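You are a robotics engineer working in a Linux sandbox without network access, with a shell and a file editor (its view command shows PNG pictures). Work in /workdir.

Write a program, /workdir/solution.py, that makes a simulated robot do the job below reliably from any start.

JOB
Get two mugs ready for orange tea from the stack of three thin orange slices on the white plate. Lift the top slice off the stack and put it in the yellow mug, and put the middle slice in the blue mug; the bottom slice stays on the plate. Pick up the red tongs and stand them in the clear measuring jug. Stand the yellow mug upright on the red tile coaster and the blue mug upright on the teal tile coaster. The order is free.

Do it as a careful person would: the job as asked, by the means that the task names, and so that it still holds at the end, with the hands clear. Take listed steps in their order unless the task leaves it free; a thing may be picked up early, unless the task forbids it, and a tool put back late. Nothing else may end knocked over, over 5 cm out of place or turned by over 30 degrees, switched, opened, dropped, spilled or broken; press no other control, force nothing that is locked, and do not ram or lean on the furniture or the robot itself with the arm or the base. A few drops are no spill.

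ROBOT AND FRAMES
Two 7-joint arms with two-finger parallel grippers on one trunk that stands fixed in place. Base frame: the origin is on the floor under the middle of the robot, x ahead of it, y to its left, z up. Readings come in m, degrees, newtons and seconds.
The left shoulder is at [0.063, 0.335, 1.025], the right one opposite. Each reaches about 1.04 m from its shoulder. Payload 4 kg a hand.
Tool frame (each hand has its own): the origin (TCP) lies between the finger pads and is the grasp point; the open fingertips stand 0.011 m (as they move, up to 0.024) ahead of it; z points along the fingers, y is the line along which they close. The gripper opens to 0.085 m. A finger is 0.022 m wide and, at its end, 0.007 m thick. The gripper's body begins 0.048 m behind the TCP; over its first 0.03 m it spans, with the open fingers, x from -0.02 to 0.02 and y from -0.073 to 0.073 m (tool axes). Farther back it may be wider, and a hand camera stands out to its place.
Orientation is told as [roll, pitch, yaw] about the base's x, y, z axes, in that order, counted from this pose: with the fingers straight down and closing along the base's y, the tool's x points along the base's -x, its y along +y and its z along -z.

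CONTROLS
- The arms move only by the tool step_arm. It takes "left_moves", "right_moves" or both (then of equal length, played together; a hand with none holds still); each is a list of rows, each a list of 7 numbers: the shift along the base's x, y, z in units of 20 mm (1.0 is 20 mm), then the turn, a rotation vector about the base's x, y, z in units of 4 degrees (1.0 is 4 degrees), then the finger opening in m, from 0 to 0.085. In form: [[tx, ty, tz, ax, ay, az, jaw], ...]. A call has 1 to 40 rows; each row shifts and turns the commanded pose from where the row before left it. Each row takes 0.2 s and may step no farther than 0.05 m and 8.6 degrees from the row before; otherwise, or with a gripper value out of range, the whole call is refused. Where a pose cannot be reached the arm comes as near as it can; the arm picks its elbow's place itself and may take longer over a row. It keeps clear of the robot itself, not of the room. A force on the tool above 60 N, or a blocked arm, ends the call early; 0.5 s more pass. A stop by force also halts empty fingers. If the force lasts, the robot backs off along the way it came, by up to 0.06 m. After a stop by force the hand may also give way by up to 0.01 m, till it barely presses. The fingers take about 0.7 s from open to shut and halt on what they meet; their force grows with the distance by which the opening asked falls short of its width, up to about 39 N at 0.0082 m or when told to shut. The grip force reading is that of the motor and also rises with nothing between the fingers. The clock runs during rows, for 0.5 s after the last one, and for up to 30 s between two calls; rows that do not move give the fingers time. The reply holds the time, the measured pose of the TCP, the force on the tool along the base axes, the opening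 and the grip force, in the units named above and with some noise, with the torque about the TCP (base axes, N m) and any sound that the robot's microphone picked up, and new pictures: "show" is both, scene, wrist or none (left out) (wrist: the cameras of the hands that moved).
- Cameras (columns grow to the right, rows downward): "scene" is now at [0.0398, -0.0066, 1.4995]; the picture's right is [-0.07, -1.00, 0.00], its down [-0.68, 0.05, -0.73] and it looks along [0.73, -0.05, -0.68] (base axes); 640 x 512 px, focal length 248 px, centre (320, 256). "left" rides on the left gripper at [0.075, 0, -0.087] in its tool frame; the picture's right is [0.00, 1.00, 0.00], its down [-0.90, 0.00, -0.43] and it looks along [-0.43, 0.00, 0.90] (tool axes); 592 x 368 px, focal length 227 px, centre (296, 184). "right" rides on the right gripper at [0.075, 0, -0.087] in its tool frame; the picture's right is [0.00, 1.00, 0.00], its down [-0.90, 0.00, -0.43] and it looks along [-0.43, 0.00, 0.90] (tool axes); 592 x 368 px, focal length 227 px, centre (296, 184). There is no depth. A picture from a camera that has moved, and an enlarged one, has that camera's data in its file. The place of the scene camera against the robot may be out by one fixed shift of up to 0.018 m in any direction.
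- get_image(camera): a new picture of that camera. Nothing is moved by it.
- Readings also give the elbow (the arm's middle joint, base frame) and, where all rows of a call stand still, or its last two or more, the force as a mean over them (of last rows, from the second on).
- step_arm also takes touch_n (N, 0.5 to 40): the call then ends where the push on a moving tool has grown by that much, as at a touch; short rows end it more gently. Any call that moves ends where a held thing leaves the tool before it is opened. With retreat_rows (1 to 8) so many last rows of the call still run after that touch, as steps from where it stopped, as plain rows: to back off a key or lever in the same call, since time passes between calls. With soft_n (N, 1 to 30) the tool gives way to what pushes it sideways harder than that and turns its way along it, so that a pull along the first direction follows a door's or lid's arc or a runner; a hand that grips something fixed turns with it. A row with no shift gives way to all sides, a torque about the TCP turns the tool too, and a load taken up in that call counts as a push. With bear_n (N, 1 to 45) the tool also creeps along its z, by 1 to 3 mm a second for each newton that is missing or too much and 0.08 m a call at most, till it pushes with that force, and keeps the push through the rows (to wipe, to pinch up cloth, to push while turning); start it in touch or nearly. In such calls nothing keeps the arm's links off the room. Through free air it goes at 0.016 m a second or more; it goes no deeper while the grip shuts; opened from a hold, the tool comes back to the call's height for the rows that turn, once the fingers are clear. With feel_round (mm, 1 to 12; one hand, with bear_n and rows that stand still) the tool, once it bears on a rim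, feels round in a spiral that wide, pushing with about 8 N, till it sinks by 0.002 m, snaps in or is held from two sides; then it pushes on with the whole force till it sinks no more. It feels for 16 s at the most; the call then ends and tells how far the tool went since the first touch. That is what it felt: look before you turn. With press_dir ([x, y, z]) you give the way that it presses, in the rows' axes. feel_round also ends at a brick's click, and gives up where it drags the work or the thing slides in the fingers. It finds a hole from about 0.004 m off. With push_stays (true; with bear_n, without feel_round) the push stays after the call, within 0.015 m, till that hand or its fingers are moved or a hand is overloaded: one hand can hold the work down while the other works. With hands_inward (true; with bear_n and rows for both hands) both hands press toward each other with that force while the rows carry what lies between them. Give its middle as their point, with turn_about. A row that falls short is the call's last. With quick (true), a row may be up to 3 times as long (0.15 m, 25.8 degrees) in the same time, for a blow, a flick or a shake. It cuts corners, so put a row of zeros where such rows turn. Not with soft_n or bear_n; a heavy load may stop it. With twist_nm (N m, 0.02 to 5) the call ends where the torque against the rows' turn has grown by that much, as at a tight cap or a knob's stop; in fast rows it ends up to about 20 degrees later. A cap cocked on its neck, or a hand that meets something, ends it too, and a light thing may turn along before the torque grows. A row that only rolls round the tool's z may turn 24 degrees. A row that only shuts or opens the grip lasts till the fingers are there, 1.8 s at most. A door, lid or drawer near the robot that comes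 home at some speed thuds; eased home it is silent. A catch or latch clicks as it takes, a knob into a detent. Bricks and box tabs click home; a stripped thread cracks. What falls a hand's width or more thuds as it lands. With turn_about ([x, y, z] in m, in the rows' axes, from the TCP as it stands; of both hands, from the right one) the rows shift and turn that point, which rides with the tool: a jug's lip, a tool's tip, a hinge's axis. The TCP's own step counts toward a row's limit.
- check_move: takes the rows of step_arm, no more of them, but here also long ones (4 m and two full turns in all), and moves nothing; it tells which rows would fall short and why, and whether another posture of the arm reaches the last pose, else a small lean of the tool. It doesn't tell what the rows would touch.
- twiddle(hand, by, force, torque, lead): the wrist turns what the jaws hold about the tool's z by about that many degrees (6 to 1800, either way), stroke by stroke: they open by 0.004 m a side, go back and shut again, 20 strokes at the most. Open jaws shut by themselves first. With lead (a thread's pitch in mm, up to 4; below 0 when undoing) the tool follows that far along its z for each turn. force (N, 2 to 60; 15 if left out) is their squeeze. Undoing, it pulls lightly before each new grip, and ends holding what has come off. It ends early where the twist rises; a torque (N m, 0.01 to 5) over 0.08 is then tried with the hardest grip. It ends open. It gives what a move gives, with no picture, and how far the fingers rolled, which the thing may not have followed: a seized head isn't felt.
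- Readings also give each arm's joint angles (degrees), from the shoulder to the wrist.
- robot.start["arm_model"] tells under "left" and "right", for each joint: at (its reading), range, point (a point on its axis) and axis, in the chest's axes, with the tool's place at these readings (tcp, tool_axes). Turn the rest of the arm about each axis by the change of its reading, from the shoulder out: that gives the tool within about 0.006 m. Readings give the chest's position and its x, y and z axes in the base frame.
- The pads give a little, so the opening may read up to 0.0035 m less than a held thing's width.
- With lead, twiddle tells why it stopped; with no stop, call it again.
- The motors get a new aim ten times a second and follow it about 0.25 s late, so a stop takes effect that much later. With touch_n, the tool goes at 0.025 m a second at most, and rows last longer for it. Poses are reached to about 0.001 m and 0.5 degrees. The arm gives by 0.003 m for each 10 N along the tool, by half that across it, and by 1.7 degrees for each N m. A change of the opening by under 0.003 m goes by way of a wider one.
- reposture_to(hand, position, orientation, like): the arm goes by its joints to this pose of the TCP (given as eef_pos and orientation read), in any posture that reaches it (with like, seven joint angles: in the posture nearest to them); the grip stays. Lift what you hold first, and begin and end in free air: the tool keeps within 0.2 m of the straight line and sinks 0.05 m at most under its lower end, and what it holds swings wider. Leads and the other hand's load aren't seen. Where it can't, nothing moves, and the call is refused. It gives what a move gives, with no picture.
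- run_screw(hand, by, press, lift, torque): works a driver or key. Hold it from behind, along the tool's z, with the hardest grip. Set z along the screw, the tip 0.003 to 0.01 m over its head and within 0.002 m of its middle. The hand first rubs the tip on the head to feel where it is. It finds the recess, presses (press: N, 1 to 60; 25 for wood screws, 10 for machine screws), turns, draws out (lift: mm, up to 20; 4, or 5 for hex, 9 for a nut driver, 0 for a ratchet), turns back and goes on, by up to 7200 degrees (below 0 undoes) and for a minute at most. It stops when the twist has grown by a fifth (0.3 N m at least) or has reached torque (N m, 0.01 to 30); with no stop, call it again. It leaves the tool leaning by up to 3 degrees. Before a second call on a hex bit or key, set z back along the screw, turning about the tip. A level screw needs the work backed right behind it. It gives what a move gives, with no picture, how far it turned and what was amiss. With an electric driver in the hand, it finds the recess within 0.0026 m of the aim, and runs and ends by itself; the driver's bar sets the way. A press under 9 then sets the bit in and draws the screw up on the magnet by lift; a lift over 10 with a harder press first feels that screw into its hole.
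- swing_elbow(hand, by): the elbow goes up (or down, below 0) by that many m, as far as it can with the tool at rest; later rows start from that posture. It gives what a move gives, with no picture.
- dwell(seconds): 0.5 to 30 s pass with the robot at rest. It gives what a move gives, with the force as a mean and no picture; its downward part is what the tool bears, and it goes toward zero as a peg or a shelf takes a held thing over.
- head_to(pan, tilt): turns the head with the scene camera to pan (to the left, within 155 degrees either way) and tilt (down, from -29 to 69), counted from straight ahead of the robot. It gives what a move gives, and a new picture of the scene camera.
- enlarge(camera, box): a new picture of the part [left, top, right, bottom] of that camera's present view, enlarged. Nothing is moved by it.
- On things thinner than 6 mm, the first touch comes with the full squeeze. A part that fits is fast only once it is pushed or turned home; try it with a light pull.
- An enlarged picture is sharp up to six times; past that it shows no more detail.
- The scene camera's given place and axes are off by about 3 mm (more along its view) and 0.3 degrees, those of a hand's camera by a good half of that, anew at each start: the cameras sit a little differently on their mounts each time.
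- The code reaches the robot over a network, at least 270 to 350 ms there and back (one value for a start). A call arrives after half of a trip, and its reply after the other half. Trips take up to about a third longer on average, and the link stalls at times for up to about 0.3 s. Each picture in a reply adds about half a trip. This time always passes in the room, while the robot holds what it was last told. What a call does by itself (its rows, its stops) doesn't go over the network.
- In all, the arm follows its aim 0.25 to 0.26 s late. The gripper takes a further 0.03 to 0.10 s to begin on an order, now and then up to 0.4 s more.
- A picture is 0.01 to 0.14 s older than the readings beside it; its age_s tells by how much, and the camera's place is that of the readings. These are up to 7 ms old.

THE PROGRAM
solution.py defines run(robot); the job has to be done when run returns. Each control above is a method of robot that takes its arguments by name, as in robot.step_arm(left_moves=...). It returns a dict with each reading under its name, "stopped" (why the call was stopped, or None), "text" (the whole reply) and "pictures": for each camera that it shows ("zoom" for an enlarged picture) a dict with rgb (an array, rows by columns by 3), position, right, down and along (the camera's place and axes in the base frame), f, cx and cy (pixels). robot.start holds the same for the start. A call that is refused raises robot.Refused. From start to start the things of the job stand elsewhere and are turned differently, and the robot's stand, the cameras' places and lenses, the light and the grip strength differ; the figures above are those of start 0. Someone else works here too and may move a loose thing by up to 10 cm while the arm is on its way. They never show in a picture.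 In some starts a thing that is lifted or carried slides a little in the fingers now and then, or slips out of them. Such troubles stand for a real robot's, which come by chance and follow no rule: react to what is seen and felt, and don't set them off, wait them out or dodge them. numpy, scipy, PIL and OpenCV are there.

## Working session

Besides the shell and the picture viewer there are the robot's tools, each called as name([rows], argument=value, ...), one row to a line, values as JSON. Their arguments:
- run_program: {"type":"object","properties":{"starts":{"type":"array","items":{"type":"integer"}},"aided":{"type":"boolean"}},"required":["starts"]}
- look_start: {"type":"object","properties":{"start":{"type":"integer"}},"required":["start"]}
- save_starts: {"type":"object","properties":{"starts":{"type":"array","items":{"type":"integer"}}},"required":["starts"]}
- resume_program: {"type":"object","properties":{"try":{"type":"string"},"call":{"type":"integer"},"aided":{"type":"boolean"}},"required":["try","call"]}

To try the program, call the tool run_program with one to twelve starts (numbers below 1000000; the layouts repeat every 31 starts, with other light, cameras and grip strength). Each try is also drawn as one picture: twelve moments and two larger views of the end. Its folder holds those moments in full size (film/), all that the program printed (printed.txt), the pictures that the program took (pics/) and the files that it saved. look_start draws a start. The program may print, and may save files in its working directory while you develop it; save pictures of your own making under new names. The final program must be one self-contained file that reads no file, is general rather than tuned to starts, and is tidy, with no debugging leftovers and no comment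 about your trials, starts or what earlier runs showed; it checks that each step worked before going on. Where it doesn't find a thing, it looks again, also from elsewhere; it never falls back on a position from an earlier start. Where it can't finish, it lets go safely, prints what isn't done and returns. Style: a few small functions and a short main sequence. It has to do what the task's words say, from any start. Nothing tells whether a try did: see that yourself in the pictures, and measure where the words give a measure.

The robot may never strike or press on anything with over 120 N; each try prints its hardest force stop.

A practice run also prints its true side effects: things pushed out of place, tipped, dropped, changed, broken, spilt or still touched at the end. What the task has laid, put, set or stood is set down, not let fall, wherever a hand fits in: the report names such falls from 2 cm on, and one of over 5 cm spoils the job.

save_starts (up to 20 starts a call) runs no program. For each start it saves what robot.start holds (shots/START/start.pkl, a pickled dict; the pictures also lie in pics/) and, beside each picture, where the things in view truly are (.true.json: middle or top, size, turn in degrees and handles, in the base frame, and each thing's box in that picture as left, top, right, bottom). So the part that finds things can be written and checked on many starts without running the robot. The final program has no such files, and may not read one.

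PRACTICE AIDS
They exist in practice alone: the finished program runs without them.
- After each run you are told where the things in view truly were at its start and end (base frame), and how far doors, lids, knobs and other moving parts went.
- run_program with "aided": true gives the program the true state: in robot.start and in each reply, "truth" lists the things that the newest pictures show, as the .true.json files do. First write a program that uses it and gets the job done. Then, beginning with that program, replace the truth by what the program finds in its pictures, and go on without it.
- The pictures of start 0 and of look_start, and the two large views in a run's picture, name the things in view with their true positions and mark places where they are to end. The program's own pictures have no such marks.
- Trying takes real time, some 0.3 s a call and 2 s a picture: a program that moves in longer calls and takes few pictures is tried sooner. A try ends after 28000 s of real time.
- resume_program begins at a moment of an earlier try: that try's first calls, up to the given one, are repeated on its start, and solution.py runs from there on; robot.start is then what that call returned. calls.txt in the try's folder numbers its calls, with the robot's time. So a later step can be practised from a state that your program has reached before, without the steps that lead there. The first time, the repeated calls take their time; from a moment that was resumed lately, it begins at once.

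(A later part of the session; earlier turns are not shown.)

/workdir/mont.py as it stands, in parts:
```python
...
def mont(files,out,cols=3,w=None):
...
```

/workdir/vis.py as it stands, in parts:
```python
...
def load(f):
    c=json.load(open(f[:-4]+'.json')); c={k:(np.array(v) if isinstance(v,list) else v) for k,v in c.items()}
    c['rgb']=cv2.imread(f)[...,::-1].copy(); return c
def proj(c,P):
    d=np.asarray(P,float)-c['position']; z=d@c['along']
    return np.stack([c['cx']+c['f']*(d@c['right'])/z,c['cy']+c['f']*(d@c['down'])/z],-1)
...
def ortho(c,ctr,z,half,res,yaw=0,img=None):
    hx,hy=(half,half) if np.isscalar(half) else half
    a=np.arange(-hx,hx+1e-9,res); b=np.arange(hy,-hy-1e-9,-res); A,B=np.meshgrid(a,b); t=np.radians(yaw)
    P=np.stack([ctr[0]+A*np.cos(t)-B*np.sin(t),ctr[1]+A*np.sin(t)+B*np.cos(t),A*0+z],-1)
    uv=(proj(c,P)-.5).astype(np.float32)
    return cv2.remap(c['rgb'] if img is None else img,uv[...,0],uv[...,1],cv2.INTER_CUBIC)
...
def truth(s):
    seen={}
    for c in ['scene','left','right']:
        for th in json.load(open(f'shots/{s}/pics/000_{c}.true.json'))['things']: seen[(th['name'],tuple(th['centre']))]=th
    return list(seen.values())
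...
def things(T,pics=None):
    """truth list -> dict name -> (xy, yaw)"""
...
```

run_program(starts=[0,3,5,6,7,10,11,12,13,14,15,17], aided=true)

```text
start 0: the program ran to its end; ended at 17 s after 9 calls; force stops 0; side effects: none; picture: runs/005_start0/film.png
truly, at the start (base frame, m): orange slice middle [0.56, -0.431, 0.9], turned 90.0 degrees; mug middle [0.49, -0.004, 0.92], turned -19.0 degrees; orange slice middle [0.56, -0.431, 0.892], turned 90.0 degrees; mug middle [0.498, -0.174, 0.92], turned -103.0 degrees; tongs middle [0.776, 0.157, 0.89], turned 16.0 degrees; measuring jug middle [0.505, 0.231, 0.947], turned 120.0 degrees; tile coaster middle [0.848, -0.088, 0.879], turned 41.0 degrees; tile coaster middle [0.648, -0.089, 0.879], turned 79.0 degrees
truly, at the end (base frame, m): orange slice middle [0.56, -0.431, 0.9], turned 90.0 degrees; mug middle [0.49, -0.004, 0.92], turned -19.0 degrees; orange slice middle [0.56, -0.431, 0.892], turned 90.0 degrees; mug middle [0.498, -0.174, 0.92], turned -103.0 degrees; tongs middle [0.776, 0.157, 0.89], turned 16.0 degrees; measuring jug middle [0.505, 0.231, 0.947], turned 120.0 degrees; tile coaster middle [0.848, -0.088, 0.879], turned 41.0 degrees; tile coaster middle [0.648, -0.089, 0.879], turned 79.0 degrees; hand gel bottle middle [0.585, 0.56, 0.975], turned -18.0 degrees; repellent bottle middle [0.58, 0.635, 0.953], turned 16.0 degrees; candle jar lid middle [0.675, 0.62, 0.97], turned 90.0 degrees; tea tin lid middle [0.652, 0.54, 0.948], turned 90.0 degrees

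start 3: the program ran to its end; ended at 18 s after 9 calls; force stops 0; side effects: none; picture: runs/005_start3/film.png
truly, at the start (base frame, m): orange slice middle [0.56, -0.389, 0.9], turned 90.0 degrees; mug middle [0.547, 0.017, 0.92], turned 112.0 degrees; orange slice middle [0.56, -0.389, 0.892], turned 90.0 degrees; mug middle [0.51, -0.17, 0.92], turned -164.0 degrees; tongs middle [0.599, 0.273, 0.89], turned 108.0 degrees; measuring jug middle [0.455, 0.406, 0.947], turned 87.0 degrees; tile coaster middle [0.699, 0.003, 0.879], turned 84.0 degrees; tile coaster middle [0.845, -0.304, 0.879], turned -95.0 degrees
truly, at the end (base frame, m): orange slice middle [0.56, -0.389, 0.9], turned 90.0 degrees; mug middle [0.547, 0.017, 0.92], turned 112.0 degrees; orange slice middle [0.56, -0.389, 0.892], turned 90.0 degrees; mug middle [0.51, -0.17, 0.92], turned -164.0 degrees; tongs middle [0.599, 0.273, 0.89], turned 108.0 degrees; measuring jug middle [0.455, 0.406, 0.947], turned 87.0 degrees; tile coaster middle [0.699, 0.003, 0.879], turned 84.0 degrees; tile coaster middle [0.845, -0.304, 0.879], turned -95.0 degrees; hand gel bottle middle [0.585, 0.61, 0.975], turned -18.0 degrees; repellent bottle middle [0.58, 0.685, 0.953], turned 16.0 degrees; tea tin lid middle [0.652, 0.59, 0.948], turned 90.0 degrees; candle jar lid middle [0.675, 0.67, 0.97], turned 90.0 degrees

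start 5: the program ran to its end; ended at 17 s after 9 calls; force stops 0; side effects: none; picture: runs/005_start5/film.png
truly, at the start (base frame, m): orange slice middle [0.498, -0.31, 0.9], turned 90.0 degrees; mug middle [0.5, 0.131, 0.92], turned -93.0 degrees; orange slice middle [0.498, -0.31, 0.892], turned 90.0 degrees; mug middle [0.435, -0.032, 0.92], turned -93.0 degrees; tongs middle [0.749, 0.283, 0.89], turned -159.0 degrees; measuring jug middle [0.478, 0.328, 0.947], turned -54.0 degrees; tile coaster middle [0.806, -0.075, 0.879], turned 175.0 degrees; tile coaster middle [0.741, -0.233, 0.879], turned -92.0 degrees; fruit plate middle [0.515, -0.28, 0.884], turned 90.0 degrees; orange slice middle [0.498, -0.31, 0.884], turned 90.0 degrees
truly, at the end (base frame, m): orange slice middle [0.498, -0.31, 0.9], turned 90.0 degrees; mug middle [0.5, 0.131, 0.92], turned -93.0 degrees; orange slice middle [0.498, -0.31, 0.892], turned 90.0 degrees; mug middle [0.435, -0.032, 0.92], turned -93.0 degrees; tongs middle [0.749, 0.283, 0.89], turned -159.0 degrees; measuring jug middle [0.478, 0.328, 0.947], turned -54.0 degrees; tile coaster middle [0.806, -0.075, 0.879], turned 175.0 degrees; tile coaster middle [0.741, -0.233, 0.879], turned -92.0 degrees; hand gel bottle middle [0.585, 0.61, 0.975], turned -18.0 degrees; repellent bottle middle [0.58, 0.685, 0.953], turned 16.0 degrees; tea tin lid middle [0.652, 0.59, 0.948], turned 90.0 degrees; candle jar lid middle [0.675, 0.67, 0.97], turned 90.0 degrees

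start 6: the program ran to its end; ended at 18 s after 9 calls; force stops 0; side effects: none; picture: runs/005_start6/film.png
truly, at the start (base frame, m): orange slice middle [0.56, -0.461, 0.9], turned 90.0 degrees; mug middle [0.511, -0.052, 0.92], turned -70.0 degrees; orange slice middle [0.56, -0.461, 0.892], turned 90.0 degrees; mug middle [0.477, -0.231, 0.92], turned -44.0 degrees; tongs middle [0.748, 0.238, 0.89], turned 177.0 degrees; measuring jug middle [0.52, 0.136, 0.947], turned -89.0 degrees; tile coaster middle [0.677, -0.241, 0.879], turned 55.0 degrees; tile coaster middle [0.844, -0.119, 0.879], turned 34.0 degrees; orange slice middle [0.56, -0.461, 0.884], turned 90.0 degrees; fruit plate middle [0.577, -0.431, 0.884], turned 90.0 degrees
truly, at the end (base frame, m): orange slice middle [0.56, -0.461, 0.9], turned 90.0 degrees; mug middle [0.511, -0.052, 0.92], turned -70.0 degrees; orange slice middle [0.56, -0.461, 0.892], turned 90.0 degrees; mug middle [0.477, -0.231, 0.92], turned -44.0 degrees; tongs middle [0.748, 0.238, 0.89], turned 177.0 degrees; measuring jug middle [0.52, 0.136, 0.947], turned -89.0 degrees; tile coaster middle [0.677, -0.241, 0.879], turned 55.0 degrees; tile coaster middle [0.844, -0.119, 0.879], turned 34.0 degrees; hand gel bottle middle [0.585, 0.56, 0.975], turned -18.0 degrees; repellent bottle middle [0.58, 0.635, 0.953], turned 16.0 degrees; candle jar lid middle [0.675, 0.62, 0.97], turned 90.0 degrees; tea tin lid middle [0.652, 0.54, 0.948], turned 90.0 degrees; orange slice middle [0.56, -0.461, 0.884], turned 90.0 degrees

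start 7: the program ran to its end; ended at 17 s after 9 calls; force stops 0; side effects: none; picture: runs/005_start7/film.png
truly, at the start (base frame, m): orange slice middle [0.56, -0.452, 0.9], turned 90.0 degrees; mug middle [0.454, 0.057, 0.92], turned 14.0 degrees; orange slice middle [0.56, -0.452, 0.892], turned 90.0 degrees; mug middle [0.507, -0.169, 0.92], turned -131.0 degrees; tongs middle [0.64, -0.043, 0.89], turned 177.0 degrees; measuring jug middle [0.54, 0.382, 0.947], turned -91.0 degrees; tile coaster middle [0.734, 0.064, 0.879], turned 170.0 degrees; tile coaster middle [0.681, -0.18, 0.879], turned -4.0 degrees
truly, at the end (base frame, m): orange slice middle [0.56, -0.452, 0.9], turned 90.0 degrees; mug middle [0.454, 0.057, 0.92], turned 14.0 degrees; orange slice middle [0.56, -0.452, 0.892], turned 90.0 degrees; mug middle [0.507, -0.169, 0.92], turned -131.0 degrees; tongs middle [0.64, -0.043, 0.89], turned 177.0 degrees; measuring jug middle [0.54, 0.382, 0.947], turned -91.0 degrees; tile coaster middle [0.734, 0.064, 0.879], turned 170.0 degrees; tile coaster middle [0.681, -0.18, 0.879], turned -4.0 degrees; hand gel bottle middle [0.585, 0.61, 0.975], turned -18.0 degrees; repellent bottle middle [0.58, 0.685, 0.953], turned 16.0 degrees; tea tin lid middle [0.652, 0.59, 0.948], turned 90.0 degrees; candle jar lid middle [0.675, 0.67, 0.97], turned 90.0 degrees; orange slice middle [0.56, -0.452, 0.884], turned 90.0 degrees

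start 10: the program ran to its end; ended at 18 s after 9 calls; force stops 0; side effects: none; picture: runs/005_start10/film.png
truly, at the start (base frame, m): orange slice middle [0.56, -0.48, 0.9], turned 90.0 degrees; mug middle [0.549, 0.06, 0.92], turned -167.0 degrees; orange slice middle [0.56, -0.48, 0.892], turned 90.0 degrees; mug middle [0.542, -0.278, 0.92], turned -170.0 degrees; tongs middle [0.739, 0.147, 0.89], turned -47.0 degrees; measuring jug middle [0.503, 0.266, 0.947], turned 70.0 degrees; tile coaster middle [0.611, -0.125, 0.879], turned -93.0 degrees; tile coaster middle [0.769, -0.468, 0.879], turned 156.0 degrees; fruit plate middle [0.577, -0.45, 0.884], turned 90.0 degrees; orange slice middle [0.56, -0.48, 0.884], turned 90.0 degrees
truly, at the end (base frame, m): orange slice middle [0.56, -0.48, 0.9], turned 90.0 degrees; mug middle [0.549, 0.06, 0.92], turned -167.0 degrees; orange slice middle [0.56, -0.48, 0.892], turned 90.0 degrees; mug middle [0.542, -0.278, 0.92], turned -170.0 degrees; tongs middle [0.739, 0.147, 0.89], turned -47.0 degrees; measuring jug middle [0.503, 0.266, 0.947], turned 70.0 degrees; tile coaster middle [0.611, -0.125, 0.879], turned -93.0 degrees; tile coaster middle [0.769, -0.468, 0.879], turned 156.0 degrees; repellent bottle middle [0.58, 0.585, 0.953], turned 16.0 degrees; hand gel bottle middle [0.585, 0.51, 0.975], turned -18.0 degrees; candle jar lid middle [0.675, 0.57, 0.97], turned 90.0 degrees; orange slice middle [0.56, -0.48, 0.884], turned 90.0 degrees; tea tin lid middle [0.652, 0.49, 0.948], turned 90.0 degrees

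start 11: the program ran to its end; ended at 18 s after 9 calls; force stops 0; side effects: none; picture: runs/005_start11/film.png
truly, at the start (base frame, m): orange slice middle [0.652, -0.36, 0.9], turned 90.0 degrees; mug middle [0.468, 0.12, 0.92], turned -163.0 degrees; orange slice middle [0.652, -0.36, 0.892], turned 90.0 degrees; mug middle [0.553, -0.1, 0.92], turned 128.0 degrees; tongs middle [0.792, 0.147, 0.89], turned 95.0 degrees; measuring jug middle [0.57, 0.299, 0.947], turned -137.0 degrees; tile coaster middle [0.897, 0.127, 0.879], turned 106.0 degrees; tile coaster middle [0.93, -0.009, 0.879], turned -56.0 degrees
truly, at the end (base frame, m): orange slice middle [0.652, -0.36, 0.9], turned 90.0 degrees; mug middle [0.468, 0.12, 0.92], turned -163.0 degrees; orange slice middle [0.652, -0.36, 0.892], turned 90.0 degrees; mug middle [0.553, -0.1, 0.92], turned 128.0 degrees; tongs middle [0.792, 0.147, 0.89], turned 95.0 degrees; measuring jug middle [0.57, 0.299, 0.947], turned -137.0 degrees; tile coaster middle [0.897, 0.127, 0.879], turned 106.0 degrees; tile coaster middle [0.93, -0.009, 0.879], turned -56.0 degrees; hand gel bottle middle [0.585, 0.56, 0.975], turned -18.0 degrees; repellent bottle middle [0.58, 0.635, 0.953], turned 16.0 degrees; candle jar lid middle [0.675, 0.62, 0.97], turned 90.0 degrees; tea tin lid middle [0.652, 0.54, 0.948], turned 90.0 degrees

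start 12: the program ran to its end; ended at 17 s after 9 calls; force stops 0; side effects: none; picture: runs/005_start12/film.png
truly, at the start (base frame, m): orange slice middle [0.515, -0.36, 0.9], turned 90.0 degrees; mug middle [0.478, 0.141, 0.92], turned -89.0 degrees; orange slice middle [0.515, -0.36, 0.892], turned 90.0 degrees; mug middle [0.543, -0.09, 0.92], turned -162.0 degrees; tongs middle [0.731, 0.268, 0.89], turned -53.0 degrees; measuring jug middle [0.47, 0.345, 0.947], turned -110.0 degrees; tile coaster middle [0.843, 0.063, 0.879], turned -4.0 degrees; tile coaster middle [0.768, -0.114, 0.879], turned 76.0 degrees; fruit plate middle [0.532, -0.33, 0.884], turned 90.0 degrees; orange slice middle [0.515, -0.36, 0.884], turned 90.0 degrees
truly, at the end (base frame, m): orange slice middle [0.515, -0.36, 0.9], turned 90.0 degrees; mug middle [0.478, 0.141, 0.92], turned -89.0 degrees; orange slice middle [0.515, -0.36, 0.892], turned 90.0 degrees; mug middle [0.543, -0.09, 0.92], turned -162.0 degrees; tongs middle [0.731, 0.268, 0.89], turned -53.0 degrees; measuring jug middle [0.47, 0.345, 0.947], turned -110.0 degrees; tile coaster middle [0.843, 0.063, 0.879], turned -4.0 degrees; tile coaster middle [0.768, -0.114, 0.879], turned 76.0 degrees; hand gel bottle middle [0.585, 0.56, 0.975], turned -18.0 degrees; repellent bottle middle [0.58, 0.635, 0.953], turned 16.0 degrees; candle jar lid middle [0.675, 0.62, 0.97], turned 90.0 degrees; tea tin lid middle [0.652, 0.54, 0.948], turned 90.0 degrees

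start 13: the program ran to its end; ended at 17 s after 9 calls; force stops 0; side effects: none; picture: runs/005_start13/film.png
truly, at the start (base frame, m): orange slice middle [0.494, -0.41, 0.9], turned 90.0 degrees; mug middle [0.473, 0.079, 0.92], turned -127.0 degrees; orange slice middle [0.494, -0.41, 0.892], turned 90.0 degrees; mug middle [0.446, -0.142, 0.92], turned -93.0 degrees; tongs middle [0.669, 0.25, 0.89], turned -69.0 degrees; measuring jug middle [0.481, 0.281, 0.947], turned -138.0 degrees; tile coaster middle [0.755, 0.038, 0.879], turned -124.0 degrees; tile coaster middle [0.567, -0.096, 0.879], turned 178.0 degrees; fruit plate middle [0.511, -0.38, 0.884], turned 90.0 degrees
truly, at the end (base frame, m): orange slice middle [0.494, -0.41, 0.9], turned 90.0 degrees; mug middle [0.473, 0.079, 0.92], turned -127.0 degrees; orange slice middle [0.494, -0.41, 0.892], turned 90.0 degrees; mug middle [0.446, -0.142, 0.92], turned -93.0 degrees; tongs middle [0.669, 0.25, 0.89], turned -69.0 degrees; measuring jug middle [0.481, 0.281, 0.947], turned -138.0 degrees; tile coaster middle [0.755, 0.038, 0.879], turned -124.0 degrees; tile coaster middle [0.567, -0.096, 0.879], turned 178.0 degrees; repellent bottle middle [0.58, 0.585, 0.953], turned 16.0 degrees; hand gel bottle middle [0.585, 0.51, 0.975], turned -18.0 degrees; candle jar lid middle [0.675, 0.57, 0.97], turned 90.0 degrees; orange slice middle [0.494, -0.41, 0.884], turned 90.0 degrees; tea tin lid middle [0.652, 0.49, 0.948], turned 90.0 degrees

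start 14: the program ran to its end; ended at 18 s after 9 calls; force stops 0; side effects: none; picture: runs/005_start14/film.png
truly, at the start (base frame, m): orange slice middle [0.717, -0.41, 0.9], turned 90.0 degrees; mug middle [0.511, -0.016, 0.92], turned -24.0 degrees; orange slice middle [0.717, -0.41, 0.892], turned 90.0 degrees; mug middle [0.674, -0.111, 0.92], turned 89.0 degrees; tongs middle [0.891, 0.092, 0.89], turned -70.0 degrees; measuring jug middle [0.653, 0.291, 0.947], turned 58.0 degrees; tile coaster middle [0.708, 0.081, 0.879], turned 91.0 degrees; tile coaster middle [0.944, -0.138, 0.879], turned 144.0 degrees
truly, at the end (base frame, m): orange slice middle [0.717, -0.41, 0.9], turned 90.0 degrees; mug middle [0.511, -0.016, 0.92], turned -24.0 degrees; orange slice middle [0.717, -0.41, 0.892], turned 90.0 degrees; mug middle [0.674, -0.111, 0.92], turned 89.0 degrees; tongs middle [0.891, 0.092, 0.89], turned -70.0 degrees; measuring jug middle [0.653, 0.291, 0.947], turned 58.0 degrees; tile coaster middle [0.708, 0.081, 0.879], turned 91.0 degrees; tile coaster middle [0.944, -0.138, 0.879], turned 144.0 degrees; repellent bottle middle [0.58, 0.585, 0.953], turned 16.0 degrees; hand gel bottle middle [0.585, 0.51, 0.975], turned -18.0 degrees; candle jar lid middle [0.675, 0.57, 0.97], turned 90.0 degrees; tea tin lid middle [0.652, 0.49, 0.948], turned 90.0 degrees

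start 15: the program ran to its end; ended at 17 s after 9 calls; force stops 0; side effects: none; picture: runs/005_start15/film.png
truly, at the start (base frame, m): orange slice middle [0.56, -0.332, 0.9], turned 90.0 degrees; mug middle [0.532, 0.154, 0.92], turned -7.0 degrees; orange slice middle [0.56, -0.332, 0.892], turned 90.0 degrees; mug middle [0.446, -0.081, 0.92], turned -87.0 degrees; tongs middle [0.718, 0.426, 0.89], turned 107.0 degrees; measuring jug middle [0.517, 0.408, 0.947], turned -71.0 degrees; tile coaster middle [0.77, 0.092, 0.879], turned -48.0 degrees; tile coaster middle [0.857, -0.055, 0.879], turned -162.0 degrees
truly, at the end (base frame, m): orange slice middle [0.56, -0.332, 0.9], turned 90.0 degrees; mug middle [0.532, 0.154, 0.92], turned -7.0 degrees; orange slice middle [0.56, -0.332, 0.892], turned 90.0 degrees; mug middle [0.446, -0.081, 0.92], turned -87.0 degrees; tongs middle [0.718, 0.426, 0.89], turned 107.0 degrees; measuring jug middle [0.517, 0.408, 0.947], turned -71.0 degrees; tile coaster middle [0.77, 0.092, 0.879], turned -48.0 degrees; tile coaster middle [0.857, -0.055, 0.879], turned -162.0 degrees; hand gel bottle middle [0.585, 0.66, 0.975], turned -18.0 degrees; repellent bottle middle [0.58, 0.735, 0.953], turned 16.0 degrees; tea tin lid middle [0.652, 0.64, 0.948], turned 90.0 degrees; candle jar lid middle [0.675, 0.72, 0.97], turned 90.0 degrees

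start 17: the program ran to its end; ended at 17 s after 9 calls; force stops 0; side effects: none; picture: runs/005_start17/film.png
truly, at the start (base frame, m): orange slice middle [0.56, -0.442, 0.9], turned 90.0 degrees; mug middle [0.509, -0.049, 0.92], turned -173.0 degrees; orange slice middle [0.56, -0.442, 0.892], turned 90.0 degrees; mug middle [0.481, -0.181, 0.92], turned -96.0 degrees; tongs middle [0.825, 0.187, 0.89], turned -95.0 degrees; measuring jug middle [0.503, 0.153, 0.947], turned -146.0 degrees; tile coaster middle [0.711, 0.084, 0.879], turned 9.0 degrees; tile coaster middle [0.691, -0.052, 0.879], turned 77.0 degrees
truly, at the end (base frame, m): orange slice middle [0.56, -0.442, 0.9], turned 90.0 degrees; mug middle [0.509, -0.049, 0.92], turned -173.0 degrees; orange slice middle [0.56, -0.442, 0.892], turned 90.0 degrees; mug middle [0.481, -0.181, 0.92], turned -96.0 degrees; tongs middle [0.825, 0.187, 0.89], turned -95.0 degrees; measuring jug middle [0.503, 0.153, 0.947], turned -146.0 degrees; tile coaster middle [0.711, 0.084, 0.879], turned 9.0 degrees; tile coaster middle [0.691, -0.052, 0.879], turned 77.0 degrees; hand gel bottle middle [0.585, 0.56, 0.975], turned -18.0 degrees; repellent bottle middle [0.58, 0.635, 0.953], turned 16.0 degrees; candle jar lid middle [0.675, 0.62, 0.97], turned 90.0 degrees; tea tin lid middle [0.652, 0.54, 0.948], turned 90.0 degrees
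```

```bash
cd /workdir; cat >> vis.py <<'E'
def surveys():
    out=[]
    for d in sorted(glob.glob('runs/00[45]_*'),key=lambda p:int(p.split('start')[1])):
        T=things(json.load(open(d+'/truth.json'))); F=sorted(glob.glob(d+'/pics/*.png'))
        out.append((int(d.split('start')[1]),[(f.split('_')[-1][:-4],load(f)) for f in F],T))
    return out
E
python3 - <<'E'
from vis import *; import mont
al=np.array([-.4312,0,.9023]); dn=np.array([-.9023,0,-.4312])
cam=dict(position=np.array([.075,0,-.087]),right=np.array([0,1.,0]),down=dn,along=al,f=226.9,cx=296,cy=184)
ims=[]
for s,P,T in surveys()[:6]:
    c,p=P[3]; im=cv2.resize(p['rgb'][200:340,150:450],None,fx=3,fy=3,interpolation=cv2.INTER_CUBIC)[...,::-1].copy()
    im=(255*(im/255.)**.7).astype(np.uint8)
    for sg in(1,-1):
        for x,y,z in [(.011,.0425,.011),(-.011,.0425,.011),(.011,.0425,-.0265),(-.011,.0425,-.0265),(.011,.0495,.011),(.011,.0495,-.0265)]:
            u=(proj(cam,[x,sg*y,z])-[150,200])*3; cv2.circle(im,(int(u[0]),int(u[1])),2,(0,255,0),-1)
    ims.append(im)
mont.mont(ims,'v/a.png',2)
E
```

```text
(no output)
```

View /workdir/v/a.png

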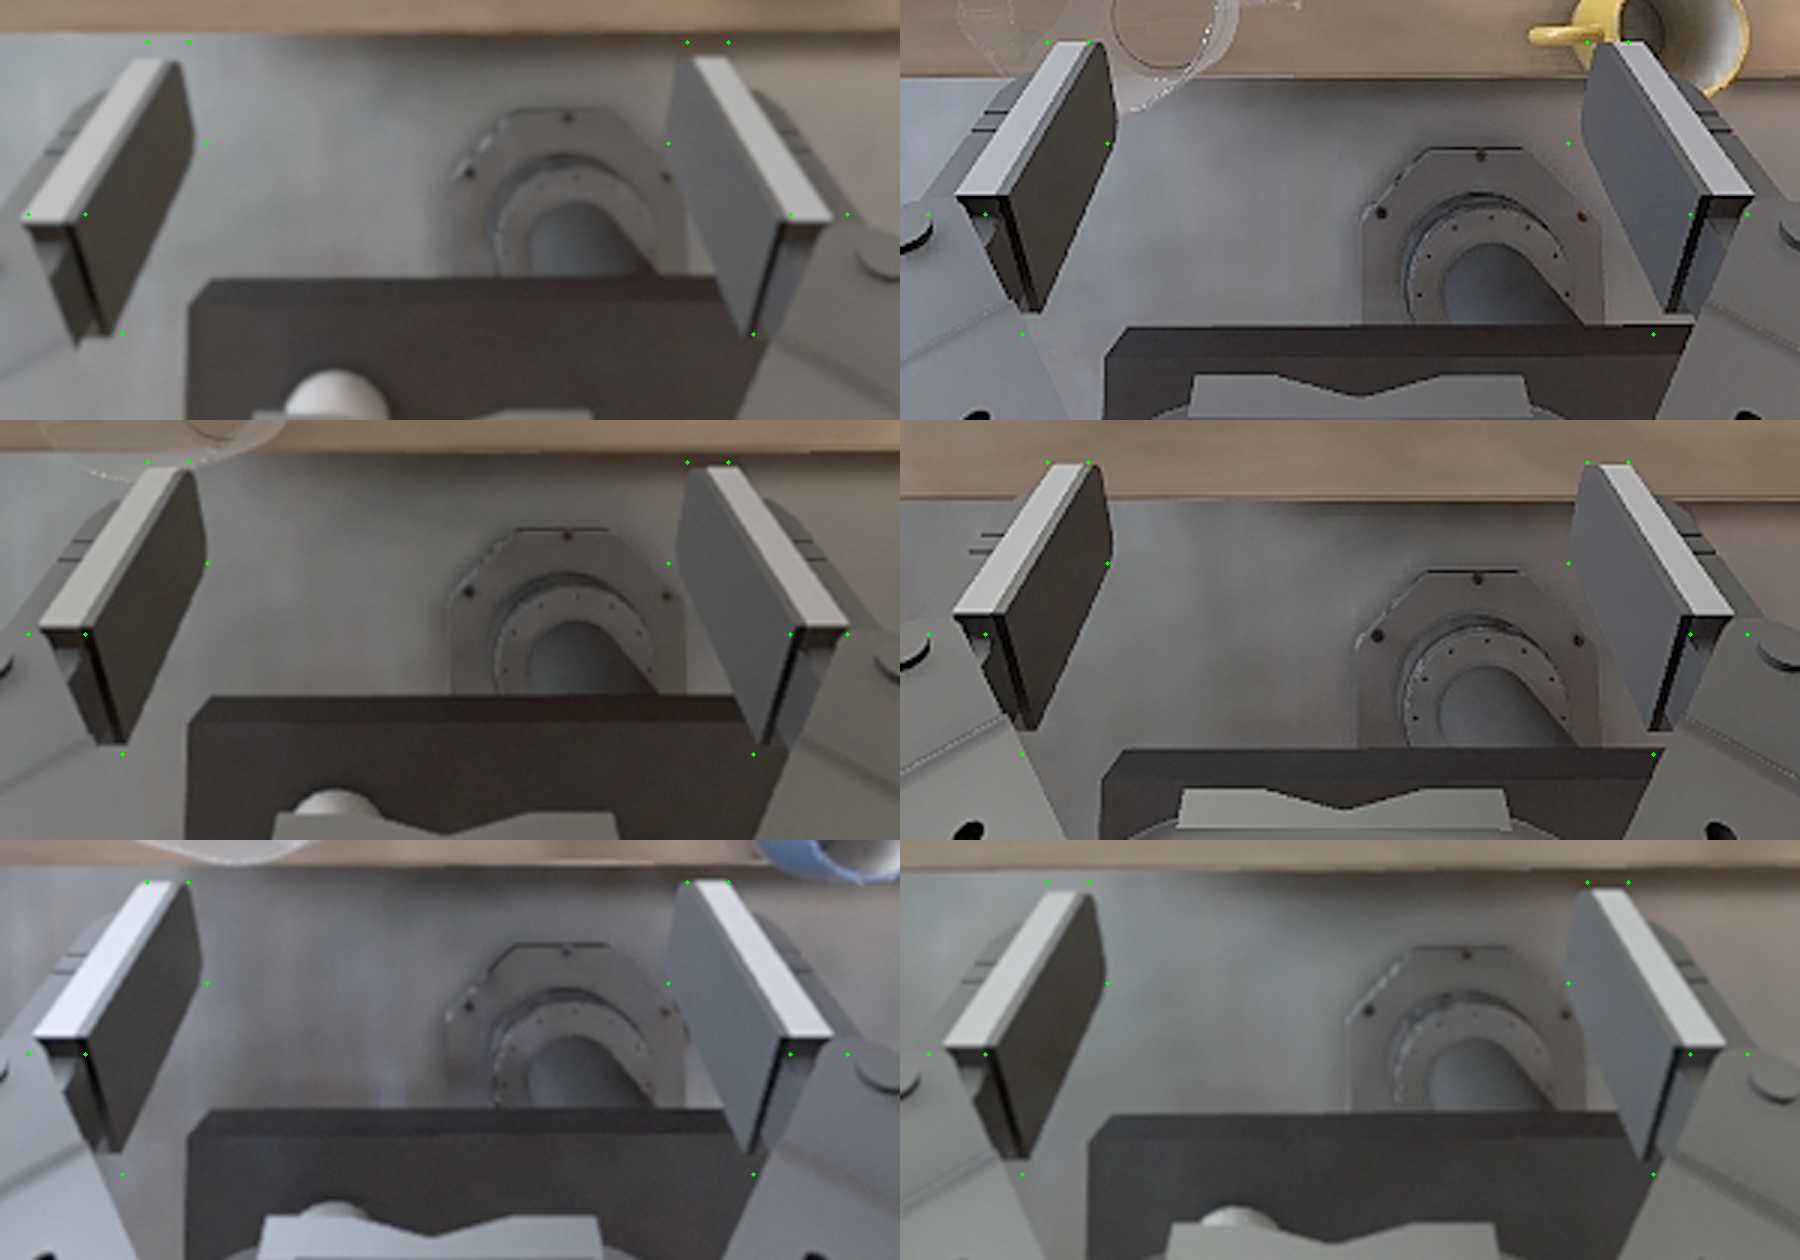

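```bash
mkdir -p /workdir/src; cd /workdir; cat > src/p0_head.py <<'E'
"""Orange tea: a slice into each mug, the mugs onto their coasters, the tongs into the jug."""
from dataclasses import dataclass
from itertools import product

import cv2
import numpy as np
from scipy.ndimage import map_coordinates
from scipy.optimize import minimize
from scipy.spatial.transform import Rotation

# Sizes of the things, in m. Heights are counted from the counter top.
COUNTER = 0.875
WORK_MIDDLE, WORK_HALF = np.array([0.76, 0.0]), np.array([0.42, 0.72])
MUG_RADIUS, MUG_HEIGHT, MUG_HANDLE = 0.039, 0.090, 0.078
JUG_RADIUS, JUG_HEIGHT, JUG_HANDLE, JUG_FLOOR = 0.0585, 0.145, 0.101, 0.007
SLICE_RADIUS, SLICE_THICK, PLATE_FLOOR = 0.030, 0.008, 0.005
PLATE_RADIUS, PLATE_HEIGHT = 0.110, 0.017
TILE_HALF, TILE_HEIGHT = 0.044, 0.008
TONGS_HINGE, TONGS_TIP, TONGS_HEIGHT = -0.147, 0.132, 0.030
UP = np.array([0.0, 0.0, 1.0])


def heading(degrees):
    """Level unit vectors that point at these angles."""
    angle = np.radians(degrees)
    return np.stack([np.cos(angle), np.sin(angle), np.zeros_like(angle)], -1)


def bearing(vector):
    return np.degrees(np.arctan2(vector[..., 1], vector[..., 0]))


def apart(a, b):
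    """Distance seen from above."""
    return np.hypot(a[..., 0] - b[..., 0], a[..., 1] - b[..., 1])


def ramp(value, low, high):
    return np.clip((value - low) / (high - low), 0, 1)


def tongs_half_width(along):
    """Half the gap of the open tongs at this distance from their middle toward the tips."""
    return 0.0198 + 0.11 * along


@dataclass
class Thing:
    """Something found: its foot on the counter, its turn in degrees, and how well it matched."""
    at: np.ndarray
    turn: float = 0.0
    match: float = 0.0

E
cat > src/p1_vision.py <<'E'

# ---------------------------------------------------------------- pictures

class View:
    """A picture with its camera, its colour maps and its edges."""

    def __init__(self, picture, shift=0.0, cast=None):
        self.eye = np.array(picture["position"]) + shift
        lens = np.array([[picture["f"], 0, picture["cx"] - 0.5],
                         [0, picture["f"], picture["cy"] - 0.5], [0, 0, 1]])
        self.matrix = lens @ np.array([picture[axis] for axis in ("right", "down", "along")])
        self.log = np.log(cv2.GaussianBlur(picture["rgb"].astype(np.float32), (0, 0), 0.6) + 8)
        self.light = self.log.mean(2)
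        chroma = self.log[..., :2] - self.log[..., 1:]
        self.cast = self.counter_chroma(chroma) if cast is None else cast
        a, b = np.moveaxis(chroma - self.cast, 2, 0)
        warm = ramp(b - a, 0.12, 0.3) * ramp(b, 0.1, 0.25)
        orange = ramp(a - 0.16 * b, 0.03, 0.11)
        self.colour = {"red": ramp(a - b, 0.12, 0.35), "blue": ramp(-a - b, 0.4, 0.65) * ramp(a - b, -0.2, -0.1),
                       "teal": ramp(b - a, 0.12, 0.3) * ramp(-a, 0.2, 0.35),
                       "yellow": warm * (1 - orange), "orange": warm * orange, "warm": warm}

    def counter_chroma(self, chroma):
        """The counter's hue as this camera shows it; all colours are taken against it."""
        patch = self.overhead(chroma, 0, WORK_MIDDLE, WORK_HALF - (0.1, 0.3), 0.01).reshape(-1, 2)
        return np.median(patch[patch.sum(1) > 0.15], 0)

    def pixels(self, points):
        ray = (points - self.eye) @ self.matrix.T
        return ray[..., :2] / np.maximum(ray[..., 2:], 1e-3)

    def sample(self, image, points):
        """The image's values where these points of the room appear, 0 outside of it."""
        u, v = np.moveaxis(self.pixels(points), -1, 0)
        return map_coordinates(image, [v, u], order=1)

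    def shows(self, points):
        return self.sample(np.ones_like(self.light), points) > 0

    def overhead(self, image, height, middle, half, step, border=cv2.BORDER_CONSTANT):
        """The image laid onto a level plane: rows run along x, columns along y."""
        corner = np.append(middle[:2] - half, COUNTER + height)
        warp = self.matrix @ np.column_stack([(0, step, 0), (step, 0, 0), corner - self.eye])
        rows, columns = np.rint(2 * np.broadcast_to(half, 2) / step).astype(int) + 1
        return cv2.warpPerspective(image, warp, (columns, rows), borderMode=border,
                                   flags=cv2.INTER_LINEAR | cv2.WARP_INVERSE_MAP)


@dataclass
class Search:
    """A grid of places on the counter; its methods rate every place at once."""
    middle: np.ndarray
    half: np.ndarray
    step: float
    MARGIN = 0.07

    def flat(self, view, image, height, border=cv2.BORDER_CONSTANT):
        return view.overhead(image, height, self.middle, self.half + self.pad() * self.step, self.step, border)

    def pad(self):
        return int(self.MARGIN / self.step)

    def band(self, inner, outer):
        """A ring-shaped weight that sums to 1, and the direction of each of its cells."""
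        n = int(outer / self.step) + 1
        x, y = np.mgrid[-n:n + 1, -n:n + 1] * self.step
        radius = np.hypot(x, y)
        weight = ramp(radius - inner, -self.step, self.step) * ramp(outer - radius, -self.step, self.step)
        return weight / weight.sum(), np.arctan2(y, x)

    def correlate(self, image, kernel):
        n = self.pad()
        return cv2.filter2D(image, cv2.CV_32F, kernel, borderType=cv2.BORDER_CONSTANT)[n:-n, n:-n]

    def share(self, view, colour, height, inner, outer):
        """How much of a ring at this height has the colour."""
        return self.correlate(self.flat(view, view.colour[colour], height), self.band(inner, outer)[0])

    def circle(self, view, height, inner, outer, faint):
        """How much of a ring at this height lies on edges that run along it."""
        flat = self.flat(view, view.log, height, cv2.BORDER_REPLICATE)
        pixel = max(view.eye[2] - COUNTER - height, 0.05) / np.linalg.norm(view.matrix[0]) * 1.6
        gx, gy = (g * pixel / self.step for g in np.gradient(flat, axis=(0, 1)))
        xx, yy, xy = (gx * gx).sum(2), (gy * gy).sum(2), (gx * gy).sum(2)
        norm = (xx + yy + faint ** 2) / (self.flat(view, np.ones_like(view.light), height) + 1e-6)
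        weight, angle = self.band(inner, outer)
        return (self.correlate((xx - yy) / norm, weight * np.cos(2 * angle))
                + self.correlate(2 * xy / norm, weight * np.sin(2 * angle))).clip(0)

    def best(self, rating):
        cell = np.unravel_index(np.argmax(rating), rating.shape)
        place = self.middle[:2] - self.half + np.array(cell) * self.step
        return Thing(np.append(place, COUNTER), 0.0, float(rating[cell]))


def locate(rate, near=None, within=0.15):
    """The best place for a rating, anywhere or near a point: first coarsely, then finely."""
    coarse = Search(WORK_MIDDLE, WORK_HALF, 0.002) if near is None else Search(near, within, 0.002)
    fine = Search(coarse.best(rate(coarse)).at, 0.004, 0.0005)
    return fine.best(rate(fine))


def camera_shift(views, tcp, axes):
    """How far a hand camera sits from its given place (tool axes), told by the lit sides of the open pads."""
    y0, y1, z0, z1 = 0.0435, 0.0495, -0.0245, 0.010
    edges = [(y, z, dy, 0) for y, dy in ((y0, 1), (y1, -1)) for z in np.linspace(z0, z1, 12)[1:-1]]
    edges += [(y, z, 0, dz) for z, dz in ((z0, 1), (z1, -1)) for y in np.linspace(y0, y1, 7)[1:-1]]
    points = np.array([(0.011, side * y, z) for y, z, _, _ in edges for side in (1, -1)])
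    inward = np.array([(0, side * dy, dz) for _, _, dy, dz in edges for side in (1, -1)]) * 0.0008

    def contrast(shifts):
        total = 0
        for view, origin, turn in zip(views, tcp, axes):
            inside, outside = (view.sample(view.light, origin + (points + s - shifts[:, None]) @ turn.T)
                               for s in (inward, -inward))
            total += np.tanh(2 * (inside - outside)).mean(1)
        return total

    shift = np.zeros(3)
    for step, count in ((0.001, 7), (0.00025, 5)):
        shifts = shift + step * np.array(list(product(range(-count, count + 1), repeat=3)))
        shift = shifts[np.argmax(contrast(shifts))]
    return shift


# ---------------------------------------------------------------- finding the things

def find_mug(views, colour, near=None, within=0.15, foot=0.0):
    """An upright mug: a round rim above a wall of its colour. Its turn is the handle's direction."""
    def rate(search):
        def in_view(view):
            rim = search.circle(view, foot + MUG_HEIGHT, 0.0362, 0.0402, 0.12)
            wall = np.max([search.share(view, colour, foot + h, 0.036, 0.040) for h in (0.04, 0.065, 0.089)], 0)
            inside = search.share(view, colour, foot + MUG_HEIGHT, 0.026, 0.033)
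            return rim * ramp(wall - 0.7 * inside, 0.02, 0.25)
        return np.max([in_view(view) for view in views], 0)

    mug = locate(rate, near, within)
    turns = np.arange(-180, 180, 4.0)
    outline = np.array([(0.050, 0.078), (0.060, 0.078), (0.069, 0.073), (0.073, 0.064),
                        (0.073, 0.052), (0.070, 0.040), (0.062, 0.032), (0.052, 0.028)])
    points = mug.at + heading(turns)[:, None] * outline[:, :1] + (foot + outline[:, 1:]) * UP
    votes = 0
    for view in views:
        clear = ~hidden_by_mug(view, points, mug.at + foot * UP)
        votes = votes + ((view.sample(view.colour[colour], points) - 0.4) * clear * view.shows(points)).sum(1)
    mug.turn = turns[np.argmax(votes + np.roll(votes, 1) + np.roll(votes, -1))]
    return mug


def hidden_by_mug(view, points, foot):
    """Which points appear within the outline of the mug's body."""
    rings = [foot + heading(np.arange(0, 360, 15)) * radius + h * UP
             for radius, h in ((0.041, MUG_HEIGHT), (0.041, 0.03), (0.03, 0.0))]
    body = np.zeros_like(view.light)
    outline = view.pixels(np.vstack(rings)).clip(-2000, 2000)
    cv2.fillConvexPoly(body, cv2.convexHull(np.rint(outline).astype(np.int32)), 1.0)
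    return view.sample(body, points) > 0.3


def find_coaster(views, colour, near=None, within=0.15):
    """A tile of this colour round a white ring."""
    def rate(search):
        def in_view(view):
            tile, ring = (search.share(view, colour, TILE_HEIGHT, *band) for band in ((0.030, 0.042), (0.012, 0.024)))
            return ramp(tile - ring, 0.05, 0.5) * search.circle(view, TILE_HEIGHT, 0.0255, 0.0285, 0.2)
        return np.max([in_view(view) for view in views], 0)
    return locate(rate, near, within)


def find_jug(views, near=None, within=0.15):
    """The clear jug: its faint rim above the ring of its base. Its turn is the handle's direction."""
    def rate(search):
        total = 0
        for view in views:
            rim = search.circle(view, JUG_HEIGHT, JUG_RADIUS - 0.002, JUG_RADIUS + 0.002, 0.04)
            base = search.circle(view, 0.004, 0.039, 0.049, 0.04)
            total = total + rim * base
        return np.sqrt(total)
    return locate(rate, near, within)


def find_tongs(views, near=None):
    """The tongs lying open: two thin red arms that meet. Their turn points from the hinge to the tips."""
    along = np.r_[np.arange(-0.112, 0.033, 0.004), np.arange(0.036, 0.078, 0.008), np.arange(0.08, 0.13, 0.004)]
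    red = np.where((along < 0.034) | (along > 0.079), 1.0, -0.5)
    marks = [(s, side * (tongs_half_width(s) + out), w * share)
             for s, w in zip(along, red) for side in (1, -1) for out, share in ((0, 1), (0.017, -0.8 * (w > 0)))]
    marks += [(s, 0, 2.0) for s in (-0.14, -0.133, -0.126)] + [(s, 0, -1.5) for s in np.arange(0.03, 0.13, 0.008)]
    marks = np.array(marks)
    weights = marks[:, 2] / marks[:, 2].clip(0).sum()

    def outline(turn):
        return marks[:, :1] * heading(turn) + marks[:, 1:2] * heading(turn + 90)

    middle, half = (WORK_MIDDLE, WORK_HALF) if near is None else (near, 0.3)
    search, height = Search(middle, half, 0.004), TONGS_HEIGHT / 2
    redness = np.max([search.flat(view, view.colour["red"], height) for view in views], 0)
    redness = cv2.GaussianBlur(redness, (0, 0), 0.8)
    tongs = Thing(np.zeros(3), 0.0, -1.0)
    for turn in np.arange(-180, 180, 3.0):
        kernel = np.zeros((81, 81), np.float32)
        np.add.at(kernel, tuple((40 + np.rint(outline(turn)[:, :2] / search.step).astype(int)).T), weights)
        guess = search.best(search.correlate(redness, kernel))
        if guess.match > tongs.match:
            tongs = Thing(guess.at, turn, guess.match)
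    soft = [cv2.GaussianBlur(view.colour["red"], (0, 0), 1.0) for view in views]

    def misfit(change):
        points = tongs.at + (change[0], change[1], height) + outline(tongs.turn + 500 * change[2])
        return -np.max([view.sample(image, points) for view, image in zip(views, soft)], 0) @ weights

    fit = minimize(misfit, np.zeros(3), method="Nelder-Mead",
                   options={"initial_simplex": 0.003 * np.eye(4, 3), "xatol": 1e-4, "fatol": 1e-3})
    return Thing(tongs.at + (fit.x[0], fit.x[1], 0), tongs.turn + 500 * fit.x[2], -fit.fun)


def find_plate(views):
    def rate(search):
        return np.max([search.circle(view, PLATE_HEIGHT, PLATE_RADIUS - 0.002, PLATE_RADIUS + 0.002, 0.2)
                       for view in views], 0)
    search = Search(WORK_MIDDLE, WORK_HALF, 0.003)
    return search.best(rate(search))


def find_slice(views, top, near=None, within=0.15):
    """An orange disc whose face lies at this height."""
    def rate(search):
        def in_view(view):
            face = search.share(view, "orange", top, 0, 0.027) - 0.5 * search.share(view, "warm", top, 0.034, 0.04)
            return ramp(face, 0.1, 0.7) * search.circle(view, top, SLICE_RADIUS - 0.0012, SLICE_RADIUS + 0.0012, 0.15)
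        return np.max([in_view(view) for view in views], 0)
    return locate(rate, near, within)
E
cat > tv.py <<'E'
import sys,time
from vis import *
src=open('src/p0_head.py').read()+open('src/p1_vision.py').read()
import types; S=types.ModuleType('S'); sys.modules['S']=S; exec(src,S.__dict__)
AL=np.array([-.4312,0,.9023]); DN=np.array([-.9023,0,-.4312]); CM=np.array([[0,1.,0],DN,AL])
def tool(p):
    R=np.array([p['right'],p['down'],p['along']]).T@CM; return p['position']-R@[.075,0,-.087],R
def views(P):
    V={}
    for h in('left','right'):
        ps=[p for c,p in P[3:] if c==h][:2]; vs=[S.View(p) for p in ps]; tt=[tool(p) for p in ps]
        sh=S.camera_shift(vs,[t[0] for t in tt],[t[1] for t in tt])
        V[h]=([S.View(p,t[1]@sh,vs[0].cast) for p,t in zip(ps,tt)],sh,vs)
    return V
def err(f,t,sym=360):
    if isinstance(t,list): t=min(t,key=lambda m:np.linalg.norm(m[0]-f.at[:2]))
    return '%5.1f %5.1f %4.0f m%.2f'%(*(1000*(f.at[:2]-t[0])),(f.turn-t[1]+180)%360-180,f.match)
if __name__=='__main__':
    SH=[]
    for s,P,T in surveys():
        t=time.time(); V=views(P); vs=V['left'][0]+V['right'][0]; SH+=[V['left'][1],V['right'][1]]
        print('%2d'%s,'Y',err(S.find_mug(vs,'yellow'),T['mugs'][0]),'|B',err(S.find_mug(vs,'blue'),T['mugs'][1]),'|R',err(S.find_coaster(vs,'red'),T['coasters'])[:11],'|T',err(S.find_coaster(vs,'teal'),T['coasters'])[:11],'|J',err(S.find_jug(vs),T['jug']),'|t',err(S.find_tongs(vs),T['tongs']),'|s',err(S.find_slice(vs,.029),T['slice']),'%.1fs'%(time.time()-t),flush=True)
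    print(np.mean(SH,0)*1000,np.std(SH,0)*1000)
E
python3 tv.py
```

```text
 0 Y  -1.5   0.1   -1 m0.68 |B  -1.0   1.5    7 m0.55 |R   2.0   0.5 |T   2.0   1.0 |J  -2.0  -0.9 -120 m0.61 |t   3.6   4.3    1 m0.97 |s   0.5   1.0    0 m0.62 14.4s
 2 Y  -1.6  -0.0   -4 m0.60 |B   2.6  -1.3    4 m0.68 |R   2.5   0.0 |T   2.5   0.0 |J  38.0 -680.9   84 m0.35 |t   3.0  -3.1   -1 m0.95 |s  -2.0   2.0    0 m0.64 13.8s
 3 Y  -2.2   0.2   -4 m0.68 |B  -0.8   0.0   -4 m0.71 |R  -2.5  -1.0 |T   0.0   0.0 |J  -0.8  -5.0  -87 m0.47 |t  -7.1  -0.7   -0 m0.96 |s  -3.0   0.5    0 m0.65 13.5s
 4 Y   0.4  -0.5    1 m0.75 |B   0.3   0.1   -6 m0.73 |R  -0.5   1.0 |T  -0.5   1.5 |J   0.7   0.7  108 m0.61 |t   5.8  -0.6   -0 m0.97 |s  -2.0   0.5    0 m0.53 13.4s
 5 Y  -0.9  -4.0    5 m0.62 |B   0.1   0.5    1 m0.67 |R   0.0   1.0 |T   0.0  -2.0 |J  -1.3  -0.8   54 m0.62 |t   2.5  -6.4    0 m0.95 |s  -2.5  -1.5    0 m0.66 12.7s
 6 Y   0.2  -0.4    2 m0.67 |B   0.4   1.5    4 m0.61 |R   1.5   2.5 |T   1.5   1.5 |J   0.2   0.0   89 m0.70 |t   2.4  -1.6    0 m0.91 |s  -1.0   4.0    0 m0.57 13.5s
 7 Y   2.0  -0.1    2 m0.73 |B   0.2   0.9    3 m0.66 |R   1.5   1.5 |T   0.0   1.0 |J  -1.2  -1.5   91 m0.48 |t  -0.2  -1.2   -0 m0.98 |s  -3.0   2.0    0 m0.61 13.1s
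 8 Y   2.0  -0.5    2 m0.75 |B   0.7  -1.9    2 m0.64 |R   2.0  -1.0 |T   1.5  -1.5 |J  -0.9  -2.5  -75 m0.58 |t   4.0  -2.7   -0 m0.94 |s  -0.5   0.5    0 m0.65 13.8s
 9 Y   0.0  -0.7   -4 m0.73 |B   2.2  -1.3    1 m0.66 |R   0.5   2.0 |T   0.5   1.0 |J  77.5 -682.0  -90 m0.41 |t   1.8   3.7    0 m0.89 |s  -2.5   0.5    0 m0.69 12.9s
10 Y  -2.0  -0.5    3 m0.68 |B   0.3  -2.6   -6 m0.68 |R   0.5  -1.5 |T   0.0   0.5 |J  -0.7  -0.3  -70 m0.67 |t   2.2  -0.7   -0 m0.95 |s  -1.5  -0.5    0 m0.61 13.6s
11 Y   1.8  -2.8   -1 m0.74 |B   0.4  -1.3   -4 m0.69 |R   1.0  -0.5 |T   1.0  -0.5 |J   2.8  -0.0  137 m0.60 |t  -2.6   1.4    0 m0.87 |s  -1.5   1.0    0 m0.62 12.6s
12 Y  -1.7  -1.0    5 m0.71 |B  -3.1   0.4   -2 m0.64 |R  -4.5   1.5 |T  -3.5   2.5 |J  -1.8  -0.7  110 m0.44 |t   2.5   2.8    0 m0.92 |s  -4.0   4.5    0 m0.65 12.9s
13 Y  -1.3   0.1    3 m0.66 |B   3.1   2.0   -3 m0.61 |R   2.0   1.5 |T   2.5   2.5 |J   1.6   0.1  138 m0.68 |t   3.3   0.3   -1 m0.97 |s  -2.5   2.0    0 m0.63 13.2s
14 Y  -0.1  -1.3    0 m0.69 |B  -0.2  -0.0   -1 m0.68 |R  -1.0   0.5 |T  -2.0   1.5 |J  -0.6  -0.1  -58 m0.60 |t   2.8   0.8    0 m0.94 |s  -2.0   6.5    0 m0.60 12.9s
15 Y   1.4  -1.2   -1 m0.70 |B   1.4   1.0   -1 m0.69 |R   1.5   1.0 |T   1.5   1.0 |J   0.1  -1.2   71 m0.40 |t  -1.4   2.3   -0 m0.96 |s  -3.5   2.5    0 m0.70 11.7s
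17 Y  -1.4  -1.2   -3 m0.74 |B   0.1  -1.4    4 m0.66 |R  -0.5   0.5 |T   0.0   0.5 |J  -0.6  -1.3  146 m0.62 |t   4.4   1.0    1 m0.93 |s  -1.0   1.5    0 m0.62 10.6s
[ 0.0859375 -0.2578125  1.4375   ] [1.35007143 1.14134716 1.83179386]
```

```bash
cd /workdir; sed -i 's/0.0435, 0.0495, -0.0245, 0.010/0.0435, 0.0495, -0.0259, 0.0086/' src/p1_vision.py; python3 - <<'E'
from tv import *; import mont
ims=[]
for s,P,T in surveys():
    if s not in (2,9,15,12,3,7,0,13,5): continue
    V=views(P); c,y=T['jug']; out=[]
    for v in V['left'][0]+V['right'][0]:
        se=S.Search(np.array(c),.004,.001)
        out.append('%.2f/%.2f'%(se.circle(v,.145,.0565,.0605,.04).max(),se.circle(v,.004,.039,.049,.04).max()))
    print(s,out)
    for k in (3,7):
        im=ortho(P[k][1],c,1.02 if k==3 else .95,.13,.0008,y); ims.append((255*(im[...,::-1]/255.)**.8).astype(np.uint8))
mont.mont(ims,'v/a.png',6)
E
```

```text
0 ['0.46/0.58', '0.20/0.61', '0.14/0.49', '0.00/0.10']
2 ['0.27/0.54', '0.06/0.20', '0.00/0.08', '0.00/0.00']
3 ['0.38/0.55', '0.06/0.30', '0.00/0.20', '0.00/0.00']
5 ['0.57/0.66', '0.06/0.22', '0.00/0.27', '0.00/0.08']
7 ['0.43/0.49', '0.14/0.32', '0.00/0.20', '0.00/0.00']
9 ['0.26/0.55', '0.00/0.13', '0.00/0.01', '0.00/0.00']
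12 ['0.41/0.49', '0.05/0.51', '0.00/0.29', '0.00/0.03']
13 ['0.61/0.68', '0.16/0.44', '0.00/0.42', '0.00/0.25']
15 ['0.40/0.50', '0.09/0.05', '0.00/0.16', '0.00/0.00']
```

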